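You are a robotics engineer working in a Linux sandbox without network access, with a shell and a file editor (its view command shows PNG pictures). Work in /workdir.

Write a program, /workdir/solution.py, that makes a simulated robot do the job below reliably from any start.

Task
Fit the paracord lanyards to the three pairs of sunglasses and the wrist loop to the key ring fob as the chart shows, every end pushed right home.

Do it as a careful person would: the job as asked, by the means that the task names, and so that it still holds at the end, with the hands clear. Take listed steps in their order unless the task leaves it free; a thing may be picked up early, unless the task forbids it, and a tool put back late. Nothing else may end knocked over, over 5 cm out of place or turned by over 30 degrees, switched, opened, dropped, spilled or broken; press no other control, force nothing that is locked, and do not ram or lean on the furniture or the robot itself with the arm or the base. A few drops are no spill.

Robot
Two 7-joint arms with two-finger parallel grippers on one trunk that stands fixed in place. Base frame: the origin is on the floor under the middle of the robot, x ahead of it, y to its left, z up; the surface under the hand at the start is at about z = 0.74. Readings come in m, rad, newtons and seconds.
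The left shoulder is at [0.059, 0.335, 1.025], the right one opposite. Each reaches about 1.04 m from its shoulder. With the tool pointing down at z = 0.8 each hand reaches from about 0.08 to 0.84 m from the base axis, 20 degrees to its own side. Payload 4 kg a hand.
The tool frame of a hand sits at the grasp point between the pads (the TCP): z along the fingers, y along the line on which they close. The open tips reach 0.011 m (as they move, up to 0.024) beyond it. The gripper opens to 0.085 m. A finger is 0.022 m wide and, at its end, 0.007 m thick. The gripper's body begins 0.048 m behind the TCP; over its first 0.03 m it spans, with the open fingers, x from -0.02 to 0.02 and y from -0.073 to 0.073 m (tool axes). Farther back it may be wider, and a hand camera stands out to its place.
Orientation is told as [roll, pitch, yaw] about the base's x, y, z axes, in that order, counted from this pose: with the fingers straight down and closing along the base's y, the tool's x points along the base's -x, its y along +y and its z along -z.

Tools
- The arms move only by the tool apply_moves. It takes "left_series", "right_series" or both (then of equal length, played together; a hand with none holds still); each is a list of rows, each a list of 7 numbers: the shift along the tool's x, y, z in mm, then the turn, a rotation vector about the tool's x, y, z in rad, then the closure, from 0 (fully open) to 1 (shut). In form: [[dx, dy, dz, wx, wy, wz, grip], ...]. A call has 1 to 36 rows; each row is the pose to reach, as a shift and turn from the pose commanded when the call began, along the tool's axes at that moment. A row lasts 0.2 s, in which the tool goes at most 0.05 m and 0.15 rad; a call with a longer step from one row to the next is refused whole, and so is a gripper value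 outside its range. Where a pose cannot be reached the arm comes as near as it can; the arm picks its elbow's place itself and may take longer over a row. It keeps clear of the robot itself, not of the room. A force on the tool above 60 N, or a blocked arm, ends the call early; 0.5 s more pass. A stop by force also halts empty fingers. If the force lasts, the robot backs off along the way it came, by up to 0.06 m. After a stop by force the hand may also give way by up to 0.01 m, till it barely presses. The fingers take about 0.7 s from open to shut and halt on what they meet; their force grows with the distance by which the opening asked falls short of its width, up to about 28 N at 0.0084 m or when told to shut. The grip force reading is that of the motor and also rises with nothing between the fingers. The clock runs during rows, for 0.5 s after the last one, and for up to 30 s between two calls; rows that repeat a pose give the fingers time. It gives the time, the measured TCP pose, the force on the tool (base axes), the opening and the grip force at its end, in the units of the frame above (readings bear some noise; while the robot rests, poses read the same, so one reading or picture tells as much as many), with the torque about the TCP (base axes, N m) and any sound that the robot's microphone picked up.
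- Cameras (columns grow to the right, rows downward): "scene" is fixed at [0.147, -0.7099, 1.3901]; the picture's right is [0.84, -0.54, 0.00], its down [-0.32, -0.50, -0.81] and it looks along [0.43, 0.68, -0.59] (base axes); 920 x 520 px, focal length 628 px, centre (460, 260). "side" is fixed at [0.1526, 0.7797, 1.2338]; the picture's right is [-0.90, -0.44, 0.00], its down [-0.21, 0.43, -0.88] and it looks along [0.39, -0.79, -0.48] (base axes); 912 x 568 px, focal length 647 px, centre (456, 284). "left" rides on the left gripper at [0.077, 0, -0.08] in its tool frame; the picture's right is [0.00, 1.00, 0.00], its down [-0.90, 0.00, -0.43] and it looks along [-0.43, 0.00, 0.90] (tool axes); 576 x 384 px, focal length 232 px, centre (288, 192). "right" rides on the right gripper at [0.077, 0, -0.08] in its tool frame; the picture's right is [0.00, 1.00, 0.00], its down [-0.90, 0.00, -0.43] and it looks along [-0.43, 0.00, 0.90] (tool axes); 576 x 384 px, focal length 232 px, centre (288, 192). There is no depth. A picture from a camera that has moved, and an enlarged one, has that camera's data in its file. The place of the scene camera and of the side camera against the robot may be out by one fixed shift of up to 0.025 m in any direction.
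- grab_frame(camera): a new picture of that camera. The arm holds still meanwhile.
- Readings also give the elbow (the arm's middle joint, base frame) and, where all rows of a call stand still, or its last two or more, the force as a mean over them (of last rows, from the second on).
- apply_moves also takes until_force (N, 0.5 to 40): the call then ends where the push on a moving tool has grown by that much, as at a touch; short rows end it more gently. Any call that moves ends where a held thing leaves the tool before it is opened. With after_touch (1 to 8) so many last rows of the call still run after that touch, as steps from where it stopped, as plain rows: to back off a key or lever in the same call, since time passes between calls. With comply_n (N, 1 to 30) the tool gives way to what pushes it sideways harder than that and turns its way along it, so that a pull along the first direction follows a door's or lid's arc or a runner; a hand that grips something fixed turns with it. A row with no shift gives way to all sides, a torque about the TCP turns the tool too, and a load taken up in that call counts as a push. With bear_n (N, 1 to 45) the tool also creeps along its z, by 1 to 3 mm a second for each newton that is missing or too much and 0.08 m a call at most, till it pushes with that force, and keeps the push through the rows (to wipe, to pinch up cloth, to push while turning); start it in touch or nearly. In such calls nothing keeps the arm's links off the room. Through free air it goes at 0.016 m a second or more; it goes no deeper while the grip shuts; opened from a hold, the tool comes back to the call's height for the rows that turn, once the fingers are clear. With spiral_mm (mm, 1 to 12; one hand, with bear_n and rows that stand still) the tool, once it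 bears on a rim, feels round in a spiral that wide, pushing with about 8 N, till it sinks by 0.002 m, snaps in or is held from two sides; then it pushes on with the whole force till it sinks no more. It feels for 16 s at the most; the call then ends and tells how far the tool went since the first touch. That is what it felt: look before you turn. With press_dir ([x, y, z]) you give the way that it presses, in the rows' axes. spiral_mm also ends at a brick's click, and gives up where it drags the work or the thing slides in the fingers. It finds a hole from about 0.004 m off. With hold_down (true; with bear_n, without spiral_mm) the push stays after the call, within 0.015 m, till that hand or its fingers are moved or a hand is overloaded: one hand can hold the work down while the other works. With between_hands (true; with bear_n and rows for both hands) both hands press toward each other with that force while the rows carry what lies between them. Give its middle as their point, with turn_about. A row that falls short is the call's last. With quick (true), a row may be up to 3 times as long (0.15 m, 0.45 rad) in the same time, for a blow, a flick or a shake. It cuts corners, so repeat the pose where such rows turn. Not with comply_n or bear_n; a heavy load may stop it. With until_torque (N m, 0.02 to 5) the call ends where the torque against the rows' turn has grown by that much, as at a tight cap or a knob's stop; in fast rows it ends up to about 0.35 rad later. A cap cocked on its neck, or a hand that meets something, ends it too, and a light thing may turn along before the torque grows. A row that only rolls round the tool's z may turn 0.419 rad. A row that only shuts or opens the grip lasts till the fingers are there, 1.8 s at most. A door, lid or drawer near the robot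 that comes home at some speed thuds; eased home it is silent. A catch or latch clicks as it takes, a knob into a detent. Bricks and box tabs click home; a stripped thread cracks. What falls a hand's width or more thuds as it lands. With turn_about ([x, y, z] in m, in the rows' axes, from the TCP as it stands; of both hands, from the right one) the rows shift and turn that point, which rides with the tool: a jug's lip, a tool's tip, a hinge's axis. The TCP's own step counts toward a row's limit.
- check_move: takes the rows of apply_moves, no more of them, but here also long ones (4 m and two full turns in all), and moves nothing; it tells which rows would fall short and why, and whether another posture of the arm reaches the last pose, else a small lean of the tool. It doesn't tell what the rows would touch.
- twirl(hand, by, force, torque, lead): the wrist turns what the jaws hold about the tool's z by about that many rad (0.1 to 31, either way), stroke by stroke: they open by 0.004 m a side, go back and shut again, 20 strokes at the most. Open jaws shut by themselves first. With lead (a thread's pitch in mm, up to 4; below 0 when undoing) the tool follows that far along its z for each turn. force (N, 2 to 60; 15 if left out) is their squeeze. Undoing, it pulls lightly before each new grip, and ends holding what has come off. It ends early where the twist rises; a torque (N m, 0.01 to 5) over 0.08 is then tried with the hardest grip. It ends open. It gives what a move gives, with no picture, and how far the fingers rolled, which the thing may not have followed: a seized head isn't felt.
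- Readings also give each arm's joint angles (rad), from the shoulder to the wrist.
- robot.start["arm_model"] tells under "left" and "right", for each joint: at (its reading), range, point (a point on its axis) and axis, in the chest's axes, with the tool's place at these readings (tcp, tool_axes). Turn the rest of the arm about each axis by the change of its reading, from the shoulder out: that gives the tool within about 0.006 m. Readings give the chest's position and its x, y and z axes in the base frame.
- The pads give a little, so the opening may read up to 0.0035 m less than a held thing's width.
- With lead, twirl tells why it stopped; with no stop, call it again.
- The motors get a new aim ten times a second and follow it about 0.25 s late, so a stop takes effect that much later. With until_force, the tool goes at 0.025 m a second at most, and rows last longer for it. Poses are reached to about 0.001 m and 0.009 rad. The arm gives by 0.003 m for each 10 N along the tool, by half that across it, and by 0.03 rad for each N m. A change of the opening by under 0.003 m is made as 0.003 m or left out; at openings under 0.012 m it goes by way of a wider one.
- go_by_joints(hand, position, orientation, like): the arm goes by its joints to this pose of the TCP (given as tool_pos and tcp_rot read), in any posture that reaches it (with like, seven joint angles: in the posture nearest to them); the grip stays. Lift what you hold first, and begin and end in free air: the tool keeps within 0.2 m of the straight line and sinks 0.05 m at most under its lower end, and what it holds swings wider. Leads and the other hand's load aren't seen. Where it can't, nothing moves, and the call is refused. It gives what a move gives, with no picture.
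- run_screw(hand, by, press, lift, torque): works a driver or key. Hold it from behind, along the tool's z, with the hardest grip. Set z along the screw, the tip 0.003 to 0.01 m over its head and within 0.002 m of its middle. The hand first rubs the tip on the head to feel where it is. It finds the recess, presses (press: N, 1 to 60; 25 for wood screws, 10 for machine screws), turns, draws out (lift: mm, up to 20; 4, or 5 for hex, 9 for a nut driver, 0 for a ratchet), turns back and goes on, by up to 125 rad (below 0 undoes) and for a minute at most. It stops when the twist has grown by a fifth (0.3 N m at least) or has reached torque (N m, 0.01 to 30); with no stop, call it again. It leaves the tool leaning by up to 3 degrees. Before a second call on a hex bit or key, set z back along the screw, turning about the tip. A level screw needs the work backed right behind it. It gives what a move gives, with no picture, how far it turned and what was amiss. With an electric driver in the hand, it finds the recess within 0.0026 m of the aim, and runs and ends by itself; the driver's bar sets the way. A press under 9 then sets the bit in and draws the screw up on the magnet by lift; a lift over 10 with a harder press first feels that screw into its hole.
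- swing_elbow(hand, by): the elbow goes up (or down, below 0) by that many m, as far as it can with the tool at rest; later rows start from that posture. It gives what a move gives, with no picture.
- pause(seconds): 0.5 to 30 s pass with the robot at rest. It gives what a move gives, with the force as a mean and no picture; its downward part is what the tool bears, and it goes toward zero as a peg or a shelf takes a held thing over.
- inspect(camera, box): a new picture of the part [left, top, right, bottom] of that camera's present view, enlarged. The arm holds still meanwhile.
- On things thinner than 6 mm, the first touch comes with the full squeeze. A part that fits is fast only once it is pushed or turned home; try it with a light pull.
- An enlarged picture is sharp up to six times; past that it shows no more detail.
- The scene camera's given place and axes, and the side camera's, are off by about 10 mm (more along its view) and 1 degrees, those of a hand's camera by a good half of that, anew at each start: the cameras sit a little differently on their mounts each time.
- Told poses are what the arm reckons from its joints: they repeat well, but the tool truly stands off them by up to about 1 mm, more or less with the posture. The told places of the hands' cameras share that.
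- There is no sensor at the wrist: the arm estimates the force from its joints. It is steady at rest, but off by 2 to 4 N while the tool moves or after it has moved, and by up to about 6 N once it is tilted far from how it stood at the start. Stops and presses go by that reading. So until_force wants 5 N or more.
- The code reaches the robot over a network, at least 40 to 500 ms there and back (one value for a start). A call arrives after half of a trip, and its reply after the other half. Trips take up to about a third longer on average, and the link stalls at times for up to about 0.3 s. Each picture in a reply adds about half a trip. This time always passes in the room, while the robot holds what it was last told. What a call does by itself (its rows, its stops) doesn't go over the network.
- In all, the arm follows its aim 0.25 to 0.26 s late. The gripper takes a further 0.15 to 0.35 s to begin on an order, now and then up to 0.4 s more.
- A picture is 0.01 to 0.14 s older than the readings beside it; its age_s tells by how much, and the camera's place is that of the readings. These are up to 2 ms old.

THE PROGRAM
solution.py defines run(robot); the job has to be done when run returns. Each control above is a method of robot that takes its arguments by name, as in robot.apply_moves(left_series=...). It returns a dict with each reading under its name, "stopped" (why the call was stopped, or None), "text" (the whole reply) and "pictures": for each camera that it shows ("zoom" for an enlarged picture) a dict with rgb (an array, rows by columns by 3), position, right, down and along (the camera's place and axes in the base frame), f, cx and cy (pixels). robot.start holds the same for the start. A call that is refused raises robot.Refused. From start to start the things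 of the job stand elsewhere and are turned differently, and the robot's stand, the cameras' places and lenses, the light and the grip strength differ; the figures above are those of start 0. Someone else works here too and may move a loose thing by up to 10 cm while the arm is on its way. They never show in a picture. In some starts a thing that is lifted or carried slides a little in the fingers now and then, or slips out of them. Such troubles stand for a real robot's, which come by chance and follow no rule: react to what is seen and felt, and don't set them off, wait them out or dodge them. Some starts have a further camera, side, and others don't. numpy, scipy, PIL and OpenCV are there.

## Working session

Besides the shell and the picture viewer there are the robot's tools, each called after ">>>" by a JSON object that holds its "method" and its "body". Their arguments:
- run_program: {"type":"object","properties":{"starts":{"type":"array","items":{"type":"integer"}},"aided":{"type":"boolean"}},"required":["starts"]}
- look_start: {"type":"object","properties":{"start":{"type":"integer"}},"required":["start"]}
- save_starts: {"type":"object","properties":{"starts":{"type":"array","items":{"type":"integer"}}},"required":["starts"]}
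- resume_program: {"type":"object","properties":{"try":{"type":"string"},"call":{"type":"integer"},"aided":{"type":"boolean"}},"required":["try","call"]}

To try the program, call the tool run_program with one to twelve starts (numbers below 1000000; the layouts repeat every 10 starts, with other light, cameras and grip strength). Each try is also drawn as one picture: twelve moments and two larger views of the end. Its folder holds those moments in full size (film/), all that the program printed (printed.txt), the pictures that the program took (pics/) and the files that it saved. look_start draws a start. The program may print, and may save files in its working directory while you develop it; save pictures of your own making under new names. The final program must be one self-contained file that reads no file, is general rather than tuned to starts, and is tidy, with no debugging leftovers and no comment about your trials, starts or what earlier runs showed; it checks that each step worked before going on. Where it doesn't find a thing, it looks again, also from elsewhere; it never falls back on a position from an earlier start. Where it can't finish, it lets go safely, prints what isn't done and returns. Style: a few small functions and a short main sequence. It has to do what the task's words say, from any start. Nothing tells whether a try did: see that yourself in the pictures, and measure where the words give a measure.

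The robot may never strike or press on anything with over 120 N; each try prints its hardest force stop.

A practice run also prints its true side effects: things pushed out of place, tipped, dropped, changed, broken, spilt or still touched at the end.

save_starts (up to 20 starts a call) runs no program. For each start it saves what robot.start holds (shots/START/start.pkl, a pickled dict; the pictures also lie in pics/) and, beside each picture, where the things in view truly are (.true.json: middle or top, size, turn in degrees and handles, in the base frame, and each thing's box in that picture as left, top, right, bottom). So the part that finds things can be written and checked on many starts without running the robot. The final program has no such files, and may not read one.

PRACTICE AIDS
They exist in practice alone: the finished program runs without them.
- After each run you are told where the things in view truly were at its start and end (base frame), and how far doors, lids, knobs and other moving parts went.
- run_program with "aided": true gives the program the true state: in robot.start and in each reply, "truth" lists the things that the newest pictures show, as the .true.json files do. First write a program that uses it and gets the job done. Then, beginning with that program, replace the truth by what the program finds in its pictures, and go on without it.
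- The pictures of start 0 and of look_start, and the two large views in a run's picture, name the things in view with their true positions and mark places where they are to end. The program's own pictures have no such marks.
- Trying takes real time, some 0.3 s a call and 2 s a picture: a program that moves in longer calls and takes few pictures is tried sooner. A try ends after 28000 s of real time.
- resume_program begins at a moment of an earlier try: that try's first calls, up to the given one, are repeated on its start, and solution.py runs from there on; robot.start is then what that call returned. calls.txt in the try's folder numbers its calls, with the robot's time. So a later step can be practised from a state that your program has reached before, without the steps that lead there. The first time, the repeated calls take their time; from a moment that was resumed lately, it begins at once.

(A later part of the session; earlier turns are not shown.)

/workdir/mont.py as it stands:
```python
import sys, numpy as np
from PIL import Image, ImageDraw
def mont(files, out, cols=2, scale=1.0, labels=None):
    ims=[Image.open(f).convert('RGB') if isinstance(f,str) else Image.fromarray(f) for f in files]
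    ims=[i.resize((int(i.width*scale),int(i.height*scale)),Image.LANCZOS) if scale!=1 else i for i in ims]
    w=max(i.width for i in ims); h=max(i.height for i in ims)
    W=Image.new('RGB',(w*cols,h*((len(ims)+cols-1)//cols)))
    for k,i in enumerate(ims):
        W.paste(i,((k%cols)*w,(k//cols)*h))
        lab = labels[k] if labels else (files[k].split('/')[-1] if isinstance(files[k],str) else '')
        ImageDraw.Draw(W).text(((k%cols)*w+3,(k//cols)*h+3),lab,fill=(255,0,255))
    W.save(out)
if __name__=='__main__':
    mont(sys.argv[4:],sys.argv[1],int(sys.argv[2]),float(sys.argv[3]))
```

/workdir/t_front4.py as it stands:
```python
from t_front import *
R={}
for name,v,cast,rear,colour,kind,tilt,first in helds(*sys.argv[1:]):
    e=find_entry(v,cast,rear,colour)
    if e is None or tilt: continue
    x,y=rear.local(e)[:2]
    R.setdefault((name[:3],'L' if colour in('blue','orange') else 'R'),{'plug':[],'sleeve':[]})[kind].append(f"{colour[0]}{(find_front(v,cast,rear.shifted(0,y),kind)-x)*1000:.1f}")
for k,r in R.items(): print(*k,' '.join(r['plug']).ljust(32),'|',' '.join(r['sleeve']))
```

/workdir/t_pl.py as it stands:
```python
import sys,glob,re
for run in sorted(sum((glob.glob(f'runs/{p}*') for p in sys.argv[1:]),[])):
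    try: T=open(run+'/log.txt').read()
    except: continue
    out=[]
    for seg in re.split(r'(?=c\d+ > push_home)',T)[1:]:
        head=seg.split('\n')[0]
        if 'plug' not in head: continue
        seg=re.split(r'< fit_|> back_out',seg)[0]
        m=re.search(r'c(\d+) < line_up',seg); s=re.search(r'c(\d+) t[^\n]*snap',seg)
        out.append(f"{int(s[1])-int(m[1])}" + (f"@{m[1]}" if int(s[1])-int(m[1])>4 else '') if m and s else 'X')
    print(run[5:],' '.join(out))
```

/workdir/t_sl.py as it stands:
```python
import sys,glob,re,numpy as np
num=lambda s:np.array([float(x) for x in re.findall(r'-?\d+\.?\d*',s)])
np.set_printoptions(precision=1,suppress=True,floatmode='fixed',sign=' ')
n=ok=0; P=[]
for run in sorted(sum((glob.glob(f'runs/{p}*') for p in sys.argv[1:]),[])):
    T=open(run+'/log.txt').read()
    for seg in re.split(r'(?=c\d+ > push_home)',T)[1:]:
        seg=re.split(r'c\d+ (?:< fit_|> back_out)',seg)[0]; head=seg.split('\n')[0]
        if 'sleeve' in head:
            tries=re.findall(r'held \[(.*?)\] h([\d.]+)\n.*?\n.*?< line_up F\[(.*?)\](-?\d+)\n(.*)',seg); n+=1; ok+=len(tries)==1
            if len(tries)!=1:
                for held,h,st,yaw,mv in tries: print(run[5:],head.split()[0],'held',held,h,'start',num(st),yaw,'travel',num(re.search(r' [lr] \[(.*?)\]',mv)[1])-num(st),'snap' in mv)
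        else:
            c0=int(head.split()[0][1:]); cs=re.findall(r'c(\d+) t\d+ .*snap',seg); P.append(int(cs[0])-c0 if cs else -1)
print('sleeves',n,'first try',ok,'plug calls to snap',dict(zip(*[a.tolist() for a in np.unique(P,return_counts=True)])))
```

>>> {"method": "run_program", "body": {"starts": [230,231,232,233,234,235,236,237,238,239]}}

```text
start 230: the program ran to its end; ended at 916 s after 479 calls; force stops 0; side effects: none; picture: runs/059_start230/film.png
truly, at the start (base frame, m): orange lanyard cord middle [0.497, 0.394, 0.743]; orange cord sleeve middle [0.648, 0.386, 0.746], turned -92.0 degrees; orange cord plug middle [0.348, 0.399, 0.746], turned -93.0 degrees; orange lanyard cord middle [0.618, 0.25, 0.744]; orange cord plug middle [0.478, 0.285, 0.746], turned -125.0 degrees; orange cord sleeve middle [0.763, 0.213, 0.746], turned -104.0 degrees; blue lanyard cord middle [0.449, 0.262, 0.747]; blue cord sleeve middle [0.554, 0.27, 0.746], turned -76.0 degrees; blue cord plug middle [0.43, 0.199, 0.746], turned 36.0 degrees; blue lanyard cord middle [0.521, 0.285, 0.743]; blue cord plug middle [0.424, 0.255, 0.746], turned -55.0 degrees; blue cord sleeve middle [0.625, 0.292, 0.746], turned -86.0 degrees; green lanyard cord middle [0.492, -0.301, 0.743]; green cord sleeve middle [0.642, -0.304, 0.746], turned -92.0 degrees; green cord plug middle [0.343, -0.296, 0.746], turned -92.0 degrees; green lanyard cord middle [0.594, -0.369, 0.743]
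truly, at the end (base frame, m): orange lanyard cord middle [0.397, 0.204, 0.751]; orange cord sleeve middle [0.468, 0.219, 0.78], turned -83.0 degrees; orange cord plug middle [0.471, 0.173, 0.76], turned 90.0 degrees; orange lanyard cord middle [0.403, 0.132, 0.75]; orange cord plug middle [0.471, 0.148, 0.76], turned 90.0 degrees; orange cord sleeve middle [0.463, 0.107, 0.78], turned 127.0 degrees; blue lanyard cord middle [0.399, -0.012, 0.751]; blue cord sleeve middle [0.461, -0.039, 0.78], turned -94.0 degrees; blue cord plug middle [0.471, 0.0, 0.76], turned 92.0 degrees; blue lanyard cord middle [0.399, 0.058, 0.752]; blue cord plug middle [0.471, 0.025, 0.76], turned 91.0 degrees; blue cord sleeve middle [0.469, 0.073, 0.779], turned -94.0 degrees; green lanyard cord middle [0.408, -0.124, 0.751]; green cord sleeve middle [0.462, -0.081, 0.78], turned 88.0 degrees; green cord plug middle [0.471, -0.121, 0.76], turned 88.0 degrees; green lanyard cord middle [0.395, -0.167, 0.753]
All ends are home.

start 231: the program ran to its end; ended at 746 s after 467 calls; force stops 0; side effects: none; picture: runs/059_start231/film.png
truly, at the start (base frame, m): orange lanyard cord middle [0.554, 0.288, 0.743]; orange cord sleeve middle [0.705, 0.282, 0.746], turned -91.0 degrees; orange cord plug middle [0.405, 0.29, 0.746], turned -91.0 degrees; orange lanyard cord middle [0.659, 0.164, 0.744]; orange cord plug middle [0.52, 0.182, 0.746], turned -103.0 degrees; orange cord sleeve middle [0.795, 0.132, 0.746], turned -96.0 degrees; blue lanyard cord middle [0.554, 0.239, 0.743]; blue cord sleeve middle [0.704, 0.25, 0.746], turned -86.0 degrees; blue cord plug middle [0.405, 0.231, 0.746], turned -86.0 degrees; blue lanyard cord middle [0.641, 0.154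, 0.743]; blue cord plug middle [0.493, 0.147, 0.746], turned -88.0 degrees; blue cord sleeve middle [0.791, 0.16, 0.746], turned -87.0 degrees; green lanyard cord middle [0.701, -0.418, 0.746]; green cord sleeve middle [0.799, -0.378, 0.746], turned -91.0 degrees; green cord plug middle [0.707, -0.406, 0.747], turned 25.0 degrees; green lanyard cord middle [0.551, -0.406, 0.743]
truly, at the end (base frame, m): orange lanyard cord middle [0.446, 0.101, 0.751]; orange cord sleeve middle [0.518, 0.119, 0.78], turned -88.0 degrees; orange cord plug middle [0.521, 0.073, 0.76], turned 91.0 degrees; orange lanyard cord middle [0.454, 0.036, 0.751]; orange cord plug middle [0.521, 0.048, 0.76], turned 92.0 degrees; orange cord sleeve middle [0.513, 0.007, 0.78], turned 87.0 degrees; blue lanyard cord middle [0.447, -0.134, 0.75]; blue cord sleeve middle [0.515, -0.143, 0.78], turned -90.0 degrees; blue cord plug middle [0.521, -0.1, 0.76], turned 92.0 degrees; blue lanyard cord middle [0.445, -0.046, 0.753]; blue cord plug middle [0.521, -0.075, 0.76], turned 120.0 degrees; blue cord sleeve middle [0.516, -0.031, 0.78], turned 90.0 degrees; green lanyard cord middle [0.446, -0.267, 0.753]; green cord sleeve middle [0.518, -0.293, 0.78], turned -88.0 degrees; green cord plug middle [0.521, -0.247, 0.76], turned -91.0 degrees; green lanyard cord middle [0.457, -0.215, 0.751]
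All ends are home.

start 232: the program ran to its end; ended at 941 s after 512 calls; force stops 0; side effects: none; picture: runs/059_start232/film.png
truly, at the start (base frame, m): orange lanyard cord middle [0.556, 0.392, 0.743]; orange cord sleeve middle [0.707, 0.383, 0.746], turned -92.0 degrees; orange cord plug middle [0.407, 0.395, 0.746], turned -92.0 degrees; orange lanyard cord middle [0.633, 0.244, 0.743]; orange cord plug middle [0.484, 0.246, 0.746], turned -91.0 degrees; orange cord sleeve middle [0.784, 0.241, 0.746], turned -91.0 degrees; blue lanyard cord middle [0.555, 0.335, 0.743]; blue cord sleeve middle [0.704, 0.313, 0.746], turned -99.0 degrees; blue cord plug middle [0.408, 0.359, 0.746], turned -99.0 degrees; blue lanyard cord middle [0.623, 0.275, 0.743]; blue cord plug middle [0.474, 0.274, 0.746], turned -90.0 degrees; blue cord sleeve middle [0.773, 0.275, 0.746], turned -90.0 degrees; green lanyard cord middle [0.599, -0.287, 0.743]; green cord sleeve middle [0.75, -0.294, 0.746], turned -93.0 degrees; green cord plug middle [0.45, -0.279, 0.746], turned -93.0 degrees; green lanyard cord middle [0.541, -0.315, 0.743]
truly, at the end (base frame, m): orange lanyard cord middle [0.446, 0.201, 0.751]; orange cord sleeve middle [0.517, 0.219, 0.78], turned -85.0 degrees; orange cord plug middle [0.521, 0.173, 0.76], turned 91.0 degrees; orange lanyard cord middle [0.453, 0.136, 0.751]; orange cord plug middle [0.521, 0.148, 0.76], turned 92.0 degrees; orange cord sleeve middle [0.513, 0.107, 0.78], turned 111.0 degrees; blue lanyard cord middle [0.445, 0.05, 0.753]; blue cord sleeve middle [0.517, 0.07, 0.78], turned 22.0 degrees; blue cord plug middle [0.521, 0.025, 0.76], turned 91.0 degrees; blue lanyard cord middle [0.455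, -0.01, 0.751]; blue cord plug middle [0.521, 0.0, 0.76], turned 92.0 degrees; blue cord sleeve middle [0.513, -0.041, 0.78], turned -134.0 degrees; green lanyard cord middle [0.436, -0.122, 0.75]; green cord sleeve middle [0.507, -0.088, 0.78], turned 6.0 degrees; green cord plug middle [0.467, -0.176, 0.748], turned 115.0 degrees; green lanyard cord middle [0.445, -0.235, 0.749]
right hand: the right green plug has slid in the fingers
right hand: the tip for the right green sleeve is not in sight
All ends are home.

start 233: the program ran to its end; ended at 877 s after 470 calls; force stops 0; side effects: none; picture: runs/059_start233/film.png
truly, at the start (base frame, m): orange lanyard cord middle [0.601, 0.336, 0.743]; orange cord sleeve middle [0.749, 0.344, 0.746], turned -95.0 degrees; orange cord plug middle [0.452, 0.329, 0.746], turned -86.0 degrees; orange lanyard cord middle [0.502, 0.382, 0.743]; orange cord plug middle [0.353, 0.385, 0.746], turned -91.0 degrees; orange cord sleeve middle [0.652, 0.379, 0.746], turned -90.0 degrees; blue lanyard cord middle [0.536, 0.358, 0.744]; blue cord sleeve middle [0.658, 0.403, 0.749], turned 4.0 degrees; blue cord plug middle [0.389, 0.349, 0.746], turned -78.0 degrees; blue lanyard cord middle [0.538, 0.292, 0.743]; blue cord plug middle [0.389, 0.292, 0.746], turned -90.0 degrees; blue cord sleeve middle [0.688, 0.29, 0.746], turned -90.0 degrees; green lanyard cord middle [0.515, -0.248, 0.743]; green cord sleeve middle [0.665, -0.257, 0.746], turned -94.0 degrees; green cord plug middle [0.366, -0.237, 0.746], turned -94.0 degrees; green lanyard cord middle [0.641, -0.291, 0.743]
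truly, at the end (base frame, m): orange lanyard cord middle [0.395, 0.249, 0.751]; orange cord sleeve middle [0.466, 0.268, 0.78], turned 83.0 degrees; orange cord plug middle [0.471, 0.223, 0.76], turned 91.0 degrees; orange lanyard cord middle [0.395, 0.175, 0.752]; orange cord plug middle [0.471, 0.198, 0.76], turned 90.0 degrees; orange cord sleeve middle [0.465, 0.156, 0.78], turned -91.0 degrees; blue lanyard cord middle [0.396, 0.103, 0.752]; blue cord sleeve middle [0.468, 0.121, 0.78], turned -11.0 degrees; blue cord plug middle [0.471, 0.075, 0.76], turned 91.0 degrees; blue lanyard cord middle [0.404, 0.039, 0.751]; blue cord plug middle [0.471, 0.05, 0.76], turned 91.0 degrees; blue cord sleeve middle [0.463, 0.009, 0.78], turned -93.0 degrees; green lanyard cord middle [0.405, -0.065, 0.751]; green cord sleeve middle [0.463, -0.031, 0.78], turned -90.0 degrees; green cord plug middle [0.471, -0.071, 0.76], turned 89.0 degrees; green lanyard cord middle [0.395, -0.121, 0.754]
All ends are home.

start 234: the program ran to its end; ended at 1032 s after 592 calls; force stops 0; side effects: none; picture: runs/059_start234/film.png
truly, at the start (base frame, m): orange lanyard cord middle [0.493, 0.44, 0.744]; orange cord sleeve middle [0.606, 0.458, 0.746], turned 156.0 degrees; orange cord plug middle [0.403, 0.444, 0.746], turned 163.0 degrees; orange lanyard cord middle [0.439, 0.433, 0.744]; orange cord plug middle [0.393, 0.414, 0.746], turned 3.0 degrees; orange cord sleeve middle [0.454, 0.326, 0.746], turned -145.0 degrees; blue lanyard cord middle [0.593, 0.395, 0.743]; blue cord sleeve middle [0.722, 0.448, 0.746], turned -74.0 degrees; blue cord plug middle [0.458, 0.352, 0.746], turned -65.0 degrees; blue lanyard cord middle [0.527, 0.294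, 0.743]; blue cord plug middle [0.378, 0.292, 0.746], turned -90.0 degrees; blue cord sleeve middle [0.678, 0.293, 0.746], turned -90.0 degrees; green lanyard cord middle [0.45, -0.228, 0.743]; green cord sleeve middle [0.598, -0.257, 0.746], turned -101.0 degrees; green cord plug middle [0.304, -0.199, 0.746], turned -101.0 degrees; green lanyard cord middle [0.523, -0.299, 0.743]
truly, at the end (base frame, m): orange lanyard cord middle [0.346, 0.249, 0.753]; orange cord sleeve middle [0.419, 0.27, 0.779], turned 88.0 degrees; orange cord plug middle [0.421, 0.224, 0.76], turned -89.0 degrees; orange lanyard cord middle [0.345, 0.168, 0.751]; orange cord plug middle [0.421, 0.199, 0.76], turned 91.0 degrees; orange cord sleeve middle [0.412, 0.159, 0.78], turned -93.0 degrees; blue lanyard cord middle [0.369, 0.103, 0.754]; blue cord sleeve middle [0.422, 0.131, 0.779], turned -99.0 degrees; blue cord plug middle [0.421, 0.075, 0.76], turned -86.0 degrees; blue lanyard cord middle [0.377, 0.077, 0.751]; blue cord plug middle [0.421, 0.049, 0.76], turned 93.0 degrees; blue cord sleeve middle [0.403, 0.021, 0.78], turned -114.0 degrees; green lanyard cord middle [0.337, -0.099, 0.751]; green cord sleeve middle [0.41, -0.036, 0.78], turned -73.0 degrees; green cord plug middle [0.376, -0.12, 0.748], turned 134.0 degrees; green lanyard cord middle [0.361, -0.182, 0.75]
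right hand: the tip for the right green sleeve is not in sight
All ends are home.

start 235: the program ran to its end; ended at 838 s after 491 calls; force stops 0; side effects: none; picture: runs/059_start235/film.png
truly, at the start (base frame, m): orange lanyard cord middle [0.685, 0.345, 0.743]; orange cord sleeve middle [0.836, 0.35, 0.746], turned -87.0 degrees; orange cord plug middle [0.537, 0.335, 0.746], turned -87.0 degrees; orange lanyard cord middle [0.768, 0.278, 0.743]; orange cord plug middle [0.621, 0.303, 0.746], turned -100.0 degrees; orange cord sleeve middle [0.916, 0.25, 0.746], turned -100.0 degrees; blue lanyard cord middle [0.699, 0.242, 0.743]; blue cord sleeve middle [0.85, 0.243, 0.746], turned -90.0 degrees; blue cord plug middle [0.55, 0.244, 0.746], turned -90.0 degrees; blue lanyard cord middle [0.672, 0.202, 0.743]; blue cord plug middle [0.524, 0.213, 0.746], turned -94.0 degrees; blue cord sleeve middle [0.822, 0.19, 0.746], turned -94.0 degrees; green lanyard cord middle [0.84, -0.351, 0.744]; green cord sleeve middle [0.883, -0.44, 0.746], turned -107.0 degrees; green cord plug middle [0.932, -0.297, 0.746], turned 84.0 degrees; green lanyard cord middle [0.691, -0.366, 0.743]
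truly, at the end (base frame, m): orange lanyard cord middle [0.546, 0.148, 0.753]; orange cord sleeve middle [0.618, 0.169, 0.78], turned 84.0 degrees; orange cord plug middle [0.621, 0.123, 0.76], turned 91.0 degrees; orange lanyard cord middle [0.555, 0.088, 0.751]; orange cord plug middle [0.621, 0.098, 0.76], turned 93.0 degrees; orange cord sleeve middle [0.613, 0.058, 0.78], turned 90.0 degrees; blue lanyard cord middle [0.545, 0.002, 0.752]; blue cord sleeve middle [0.615, 0.018, 0.78], turned 86.0 degrees; blue cord plug middle [0.621, -0.025, 0.76], turned 91.0 degrees; blue lanyard cord middle [0.555, -0.062, 0.751]; blue cord plug middle [0.621, -0.05, 0.76], turned 91.0 degrees; blue cord sleeve middle [0.616, -0.094, 0.78], turned 90.0 degrees; green lanyard cord middle [0.551, -0.228, 0.754]; green cord sleeve middle [0.618, -0.243, 0.78], turned 78.0 degrees; green cord plug middle [0.621, -0.196, 0.76], turned 99.0 degrees; green lanyard cord middle [0.567, -0.179, 0.751]
All ends are home.

start 236: the program ran to its end; ended at 1199 s after 571 calls; force stops 0; side effects: none; picture: runs/059_start236/film.png
truly, at the start (base frame, m): orange lanyard cord middle [0.736, 0.337, 0.743]; orange cord sleeve middle [0.887, 0.333, 0.746], turned -91.0 degrees; orange cord plug middle [0.587, 0.337, 0.746], turned -91.0 degrees; orange lanyard cord middle [0.665, 0.404, 0.743]; orange cord plug middle [0.516, 0.402, 0.746], turned -90.0 degrees; orange cord sleeve middle [0.815, 0.404, 0.746], turned -90.0 degrees; blue lanyard cord middle [0.612, 0.379, 0.743]; blue cord sleeve middle [0.762, 0.365, 0.746], turned -96.0 degrees; blue cord plug middle [0.464, 0.395, 0.746], turned -96.0 degrees; blue lanyard cord middle [0.67,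 0.311, 0.743]; blue cord plug middle [0.521, 0.315, 0.746], turned -92.0 degrees; blue cord sleeve middle [0.82, 0.305, 0.746], turned -92.0 degrees; green lanyard cord middle [0.657, -0.299, 0.743]; green cord sleeve middle [0.797, -0.352, 0.746], turned -111.0 degrees; green cord plug middle [0.518, -0.245, 0.746], turned -111.0 degrees; green lanyard cord middle [0.676, -0.301, 0.743]
truly, at the end (base frame, m): orange lanyard cord middle [0.503, 0.186, 0.751]; orange cord sleeve middle [0.562, 0.158, 0.78], turned -94.0 degrees; orange cord plug middle [0.571, 0.198, 0.76], turned 92.0 degrees; orange lanyard cord middle [0.498, 0.234, 0.753]; orange cord plug middle [0.571, 0.223, 0.76], turned 91.0 degrees; orange cord sleeve middle [0.568, 0.269, 0.78], turned -83.0 degrees; blue lanyard cord middle [0.495, 0.102, 0.752]; blue cord sleeve middle [0.567, 0.12, 0.78], turned -48.0 degrees; blue cord plug middle [0.571, 0.075, 0.76], turned 91.0 degrees; blue lanyard cord middle [0.504, 0.038, 0.751]; blue cord plug middle [0.571, 0.05, 0.76], turned 93.0 degrees; blue cord sleeve middle [0.564, 0.008, 0.78], turned -93.0 degrees; green lanyard cord middle [0.495, -0.051, 0.751]; green cord sleeve middle [0.563, -0.03, 0.78], turned 19.0 degrees; green cord plug middle [0.571, -0.071, 0.76], turned 88.0 degrees; green lanyard cord middle [0.495, -0.12, 0.753]
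right hand: the left green plug has slid in the fingers
All ends are home.

start 237: the program ran to its end; ended at 911 s after 562 calls; force stops 0; side effects: none; picture: runs/059_start237/film.png
truly, at the start (base frame, m): orange lanyard cord middle [0.682, 0.334, 0.743]; orange cord sleeve middle [0.833, 0.334, 0.746], turned -89.0 degrees; orange cord plug middle [0.533, 0.329, 0.746], turned -89.0 degrees; orange lanyard cord middle [0.717, 0.269, 0.743]; orange cord plug middle [0.568, 0.27, 0.746], turned -91.0 degrees; orange cord sleeve middle [0.867, 0.266, 0.746], turned -91.0 degrees; blue lanyard cord middle [0.668, 0.249, 0.743]; blue cord sleeve middle [0.818, 0.25, 0.746], turned -90.0 degrees; blue cord plug middle [0.519, 0.25, 0.746], turned -90.0 degrees; blue lanyard cord middle [0.682, 0.204, 0.743]; blue cord plug middle [0.533, 0.208, 0.746], turned -92.0 degrees; blue cord sleeve middle [0.833, 0.198, 0.746], turned -92.0 degrees; green lanyard cord middle [0.707, -0.33, 0.743]; green cord sleeve middle [0.858, -0.332, 0.746], turned -91.0 degrees; green cord plug middle [0.558, -0.327, 0.746], turned -91.0 degrees; green lanyard cord middle [0.641, -0.428, 0.743]
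truly, at the end (base frame, m): orange lanyard cord middle [0.546, 0.144, 0.752]; orange cord sleeve middle [0.618, 0.169, 0.78], turned -74.0 degrees; orange cord plug middle [0.621, 0.123, 0.76], turned 91.0 degrees; orange lanyard cord middle [0.552, 0.078, 0.751]; orange cord plug middle [0.621, 0.098, 0.76], turned 91.0 degrees; orange cord sleeve middle [0.613, 0.057, 0.78], turned -90.0 degrees; blue lanyard cord middle [0.554, 0.0, 0.751]; blue cord sleeve middle [0.619, 0.023, 0.779], turned -164.0 degrees; blue cord plug middle [0.621, -0.025, 0.76], turned 92.0 degrees; blue lanyard cord middle [0.552, -0.058, 0.751]; blue cord plug middle [0.621, -0.05, 0.76], turned 92.0 degrees; blue cord sleeve middle [0.612, -0.089, 0.78], turned 95.0 degrees; green lanyard cord middle [0.55, -0.146, 0.751]; green cord sleeve middle [0.61, -0.134, 0.78], turned -115.0 degrees; green cord plug middle [0.621, -0.171, 0.76], turned 88.0 degrees; green lanyard cord middle [0.547, -0.224, 0.752]
left hand: the left blue plug has slid in the fingers
right hand: the end is not between the fingers
All ends are home.

start 238: the program ran to its end; ended at 843 s after 493 calls; force stops 0; side effects: none; picture: runs/059_start238/film.png
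truly, at the start (base frame, m): orange lanyard cord middle [0.692, 0.412, 0.748]; orange cord sleeve middle [0.794, 0.306, 0.749], turned 22.0 degrees; orange cord plug middle [0.566, 0.485, 0.746], turned -100.0 degrees; orange lanyard cord middle [0.773, 0.461, 0.743]; orange cord plug middle [0.627, 0.449, 0.746], turned -85.0 degrees; orange cord sleeve middle [0.918, 0.482, 0.746], turned -84.0 degrees; blue lanyard cord middle [0.645, 0.422, 0.743]; blue cord sleeve middle [0.795, 0.412, 0.746], turned -94.0 degrees; blue cord plug middle [0.497, 0.434, 0.746], turned -94.0 degrees; blue lanyard cord middle [0.73, 0.376, 0.743]; blue cord plug middle [0.581, 0.377, 0.746], turned -91.0 degrees; blue cord sleeve middle [0.881, 0.374, 0.746], turned -91.0 degrees; green lanyard cord middle [0.678, -0.19, 0.743]; green cord sleeve middle [0.829, -0.196, 0.746], turned -92.0 degrees; green cord plug middle [0.53, -0.183, 0.746], turned -92.0 degrees; green lanyard cord middle [0.708, -0.266, 0.744]
truly, at the end (base frame, m): orange lanyard cord middle [0.554, 0.239, 0.751]; orange cord sleeve middle [0.612, 0.208, 0.78], turned -120.0 degrees; orange cord plug middle [0.621, 0.248, 0.76], turned 92.0 degrees; orange lanyard cord middle [0.547, 0.298, 0.752]; orange cord plug middle [0.621, 0.273, 0.76], turned 91.0 degrees; orange cord sleeve middle [0.618, 0.319, 0.78], turned -80.0 degrees; blue lanyard cord middle [0.546, 0.15, 0.753]; blue cord sleeve middle [0.618, 0.171, 0.78], turned -88.0 degrees; blue cord plug middle [0.621, 0.125, 0.76], turned 91.0 degrees; blue lanyard cord middle [0.556, 0.094, 0.751]; blue cord plug middle [0.621, 0.1, 0.76], turned 91.0 degrees; blue cord sleeve middle [0.612, 0.059, 0.78], turned -93.0 degrees; green lanyard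 cord middle [0.552, 0.003, 0.751]; green cord sleeve middle [0.615, 0.021, 0.779], turned -82.0 degrees; green cord plug middle [0.621, -0.022, 0.76], turned 89.0 degrees; green lanyard cord middle [0.545, -0.069, 0.752]
right hand: the right green plug has slid in the fingers
All ends are home.

start 239: the program ran to its end; ended at 807 s after 490 calls; force stops 0; side effects: none; picture: runs/059_start239/film.png
truly, at the start (base frame, m): orange lanyard cord middle [0.603, 0.33, 0.743]; orange cord sleeve middle [0.753, 0.319, 0.746], turned -93.0 degrees; orange cord plug middle [0.454, 0.336, 0.746], turned -93.0 degrees; orange lanyard cord middle [0.624, 0.291, 0.743]; orange cord plug middle [0.475, 0.305, 0.746], turned -96.0 degrees; orange cord sleeve middle [0.773, 0.274, 0.746], turned -96.0 degrees; blue lanyard cord middle [0.667, 0.238, 0.744]; blue cord sleeve middle [0.807, 0.213, 0.746], turned -95.0 degrees; blue cord plug middle [0.531, 0.246, 0.746], turned -89.0 degrees; blue lanyard cord middle [0.61, 0.224, 0.743]; blue cord plug middle [0.462, 0.214, 0.746], turned -87.0 degrees; blue cord sleeve middle [0.759, 0.232, 0.746], turned -85.0 degrees; green lanyard cord middle [0.61, -0.382, 0.747]; green cord sleeve middle [0.697, -0.375, 0.746], turned -82.0 degrees; green cord plug middle [0.505, -0.363, 0.746], turned -94.0 degrees; green lanyard cord middle [0.543, -0.359, 0.743]
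truly, at the end (base frame, m): orange lanyard cord middle [0.446, 0.149, 0.752]; orange cord sleeve middle [0.518, 0.169, 0.78], turned 12.0 degrees; orange cord plug middle [0.521, 0.123, 0.76], turned 91.0 degrees; orange lanyard cord middle [0.453, 0.085, 0.751]; orange cord plug middle [0.521, 0.098, 0.76], turned 92.0 degrees; orange cord sleeve middle [0.513, 0.057, 0.78], turned 97.0 degrees; blue lanyard cord middle [0.447, 0.006, 0.752]; blue cord sleeve middle [0.519, 0.023, 0.779], turned -99.0 degrees; blue cord plug middle [0.521, -0.025, 0.76], turned 91.0 degrees; blue lanyard cord middle [0.452, -0.059, 0.751]; blue cord plug middle [0.521, -0.051, 0.76], turned 93.0 degrees; blue cord sleeve middle [0.511, -0.088, 0.78], turned 142.0 degrees; green lanyard cord middle [0.446, -0.221, 0.753]; green cord sleeve middle [0.518, -0.243, 0.78], turned -117.0 degrees; green cord plug middle [0.521, -0.196, 0.76], turned 88.0 degrees; green lanyard cord middle [0.454, -0.164, 0.752]
All ends are home.
```

```bash
cd /workdir; python3 t_pl.py 059; python3 t_sl.py 059 | tail -1; python3 t_front4.py 059; python3 mont.py v/m.png 2 0.7 runs/059_*/end.jpg
```

```text
059_start230 4 4 4 4 4 4 4 4
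059_start231 4 4 4 4 4 4 4 4
059_start232 4 4 4 4 4 X 4 4 4
059_start233 4 4 4 4 4 4 4 4
059_start234 4 4 4 4 4 4 4 4
059_start235 4 4 4 4 4 4 4 4
059_start236 4 4 4 4 X 4 4 8@511 4
059_start237 4 X 4 4 4 4 4 3 4
059_start238 4 4 4 4 4 X 4 4 4
059_start239 4 4 4 4 4 4 4 4
sleeves 62 first try 58 plug calls to snap {-1: 4, 6: 1, 7: 78, 11: 1}
230 L b31.1 b31.2 o31.1 o31.9          | b32.1 b31.9 b32.2 o32.1 o31.7
230 R g30.4 g31.5 y30.4 y30.5          | g31.9 g34.2
231 L b30.1 b30.2 o30.1 o30.4          | b31.3 b31.1 o31.3 o32.4
231 R g29.7 g30.1 y29.5 y29.8          | g31.3 g31.7
232 L b31.6 b30.3 o30.4 o31.5          | b32.1 b32.1 o32.4 o32.4
232 R g30.3 g32.5 g30.7 y29.9 y30.5    | g33.7 g32.1 g32.1
233 L b29.7 b29.6 o29.7 o29.7          | b31.1 b30.9 o32.0 o31.5
233 R g30.8 g30.7 y29.6 y30.4          | g32.7 g32.4
234 L b30.1 b29.9 o30.3 o30.2          | b32.1 b31.7 b31.9 o31.5 o32.0
234 R g30.1 g30.1 y29.9 y29.4          | g31.9 g31.9 g32.0
235 L b30.4 b30.7 o32.0 o31.8          | b31.9 b32.0 o33.1 o32.2
235 R g30.2 g30.2 y30.5 y30.3          | g31.7 g31.8
236 L b30.2 b30.4 o30.8 o30.9          | b31.7 b31.9 o32.1 o32.1
236 R g29.7 g29.5 y29.4 y29.6          | g31.5 g31.1
237 L b31.1 b32.3 b29.9 o30.1 o29.8    | b31.3 b31.9 b32.1 o31.4 o31.8
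237 R g30.2 g30.5 y30.3 y30.0          | g31.9 g31.9
238 L b31.1 b30.8 o30.6 o30.6          | b32.1 b32.1 o32.0 o32.1
238 R g31.4 g32.9 g32.2 y30.9 y30.8    | g32.5 g32.5
239 L b28.8 b30.0 o30.0 o30.1          | b31.2 b31.7 b32.1 o31.5 o31.3
239 R g30.5 g30.5 y30.0 y30.4          | g31.7 g31.9
```

View /workdir/v/m.png

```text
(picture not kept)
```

```bash
cd /workdir; for s in 232 234; do grep -n -B16 -A12 "tip for the right green" runs/059_start$s/log.txt | cut -c1-170; echo; done
```

```text
162-   held [0.3 0.4] h19.4
163-   c387 t718 move r [ -31.4 -162.2   39.7] err [-0.  0.  0.] yaw-0.00 w12.5 F [ 0.6  1.9 -0.3] 
164-c387 < line_up F[ -31.4 -162.2   39.7]0
165-   c390 t725 move r [ -19.7 -161.8   39.3] err [ 5.3 -0.4  1.6] yaw-0.00 w12.5 F [-7.8  0.7  0.5] 
166-   c391 t727 move r [ -14.5 -161.6   39.4] err [ 7.1 -0.6  2.3] yaw-0.00 w12.0 F [-10.9   0.    0.2]  heard: snap
167-c394 < fit_first_end right green plug
168-c394 > fit_second_end (right green sleeve, right green plug)
169-survey [397] yp[ -22 -386]173/1.00c0.00 gs[-116 -365]-92/0.97c0.00
170-c399 < see_tip F[ -11.8 -199.8   40. ]0
171-c399 < see_socket F[ -11.8 -199.8   40. ]0
172-   c403 t746 move r [-115.6 -377.5   25.3] err [-0.2 -0.3  0.4] yaw-1.61 w18.0 F [ 0.5 -1.3 -1.6] 
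173-c405 > push_home (right green sleeve, F[ -11.8 -199.8   40. ]0, 19.4)
174-   held [0.5 0.7] h19.4
175-   c408 t755 move r [ -37.9 -199.9   59.6] err [-0.4 -0.6  0.2] yaw-0.00 w12.0 F [-0.5 -1.9 -1.9] 
176-c408 < line_up F[ -38.3 -200.5   59.8]0
177-   c409 t763 move r [   9.8 -198.9   59.6] err [ 1.9 -1.6  0.2] yaw-0.00 w12.0 F [-3.2  0.9 -1.6] 
178:!! right hand: the tip for the right green sleeve is not in sight
179-c418 > back_out ()
180-   c422 t784 move r [-115.6 -377.2   25.6] err [-0.2 -0.6  0.1] yaw-1.61 w12.0 F [2.2 1.1 1.1] 
181-c428 > fit_second_end (right green sleeve, right green plug)
182-survey [430] yp[ -22 -385]173/1.00c0.00 gs[-117 -364]-96/0.97c0.00 gp[ -70 -195]28/0.82c0.03X gp[ -61 -219]27/0.79c0.00
183-c432 < see_tip F[  -3.1 -215.8   40. ]8
184-c432 < see_socket F[  -3.1 -215.8   40. ]8
185-   c436 t807 move r [-118.2 -377.    25.3] err [ 0.5 -0.5  0.4] yaw-1.67 w18.5 F [ 0.7 -0.4  0. ] 
186-c438 > push_home (right green sleeve, F[  -3.1 -215.8   40. ]8, 19.4)
187-   held [0.5 0.7] h19.4
188-   c441 t817 move r [ -29.9 -219.6   59.1] err [ 0.6 -0.4  0.7] yaw0.13 w12.0 F [ 1.1  0.3 -0.9] 
189-c441 < line_up F[ -29.3 -220.    59.8]8
190-   c442 t823 move r [  -8.  -215.8   58.3] err [28.3  2.5  1.5] yaw0.14 w12.0 F [-3.  -1.7 -0.4]  heard: snap stopped in row 26 (right hand): FORCE

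196-   c468 t824 move r [ -29.1 -160.2   39.6] err [-0.3 -0.   0.6] yaw-0.00 w12.0 F [-1.6  0.8  2.1] 
197-c468 < line_up F[ -29.4 -160.2   40.2]0
198-   c470 t827 move r [ -21.  -160.    39.4] err [ 2.6 -0.2  0.8] yaw-0.00 w12.0 F [-5.3 -0.7  2.5] 
199-   c471 t830 move r [ -18.3 -160.    39.7] err [ 5.9 -0.2  1.7] yaw-0.00 w12.0 F [-11.4  -0.1   2.7] 
200-   c472 t832 move r [ -13.7 -160.    40.1] err [ 8.3 -0.2  2.1] yaw-0.00 w12.0 F [-13.6   0.2   0.2]  heard: snap
201-c475 < fit_first_end right green plug
202-c475 > fit_second_end (right green sleeve, right green plug)
203-survey [478] yp[-112 -320]159/1.00c0.00 gs[ -98 -368]-87/0.97c0.00
204-c480 < see_tip F[ -12.4 -198.4   40. ]0
205-c480 < see_socket F[ -12.4 -198.4   40. ]0
206-   c484 t849 move r [ -96.6 -380.9   25.7] err [-0.1  0.1  0. ] yaw-1.52 w17.9 F [0.5 0.4 1.7] 
207-c486 > push_home (right green sleeve, F[ -12.4 -198.4   40. ]0, 19.7)
208-   held [-0.5 -0.5] h19.7
209-   c489 t858 move r [ -38.  -197.7   60.3] err [ 0.1 -0.2 -0.2] yaw-0.00 w12.0 F [-0.6  0.3  1.8] 
210-c489 < line_up F[ -37.9 -197.9   60.1]0
211-   c490 t866 move r [  10.1 -195.8   60.8] err [ 2.  -2.1 -0.7] yaw-0.00 w12.0 F [-3.4  3.5  2.2] 
212:!! right hand: the tip for the right green sleeve is not in sight
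213-c499 > back_out ()
214-   c503 t886 move r [ -97.1 -380.7   25.6] err [ 0.4 -0.1  0.1] yaw-1.52 w12.0 F [-0.2  0.1  0.9] 
215-c509 > fit_second_end (right green sleeve, right green plug)
216-survey [511] yp[-111 -320]158/1.00c0.00 gs[ -98 -368]-95/0.97c0.00 gp[ -41 -212]53/0.81c0.00 gp[ -60 -193]37/0.79c0.00
217-c513 < see_tip F[  -3.5 -214.2   40. ]7
218-c513 < see_socket F[  -3.5 -214.2   40. ]7
219-   c517 t915 move r [ -99.4 -381.6   25.8] err [ 0.5  0.1 -0.1] yaw-1.65 w18.4 F [-0.3  0.5  1.6] 
220-c519 > push_home (right green sleeve, F[  -3.5 -214.2   40. ]7, 19.9)
221-   held [-0.6 -0.5] h19.9
222-   c522 t924 move r [ -29.  -216.2   60.8] err [ 0.2 -0.6 -0.5] yaw0.12 w12.0 F [0.3 0.5 1. ] 
223-c522 < line_up F[ -28.8 -216.8   60.3]7
224-   c523 t930 move r [  -6.6 -213.3   59.8] err [27.4  2.7  0.5] yaw0.13 w12.0 F [-3.2 -0.3  1.3]  heard: snap stopped in row 27 (right hand): FORCE
```

```bash
cd /workdir && ls runs/059_start232/d4*see_tip* runs/059_start234/d[45]*see_tip*
```

```text
runs/059_start232/d414_see_tip.jpg
runs/059_start232/d416_see_tip.jpg
runs/059_start232/d418_see_tip.jpg
runs/059_start232/d432_see_tip.jpg
runs/059_start234/d480_see_tip.jpg
runs/059_start234/d495_see_tip.jpg
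runs/059_start234/d497_see_tip.jpg
runs/059_start234/d499_see_tip.jpg
runs/059_start234/d513_see_tip.jpg
```

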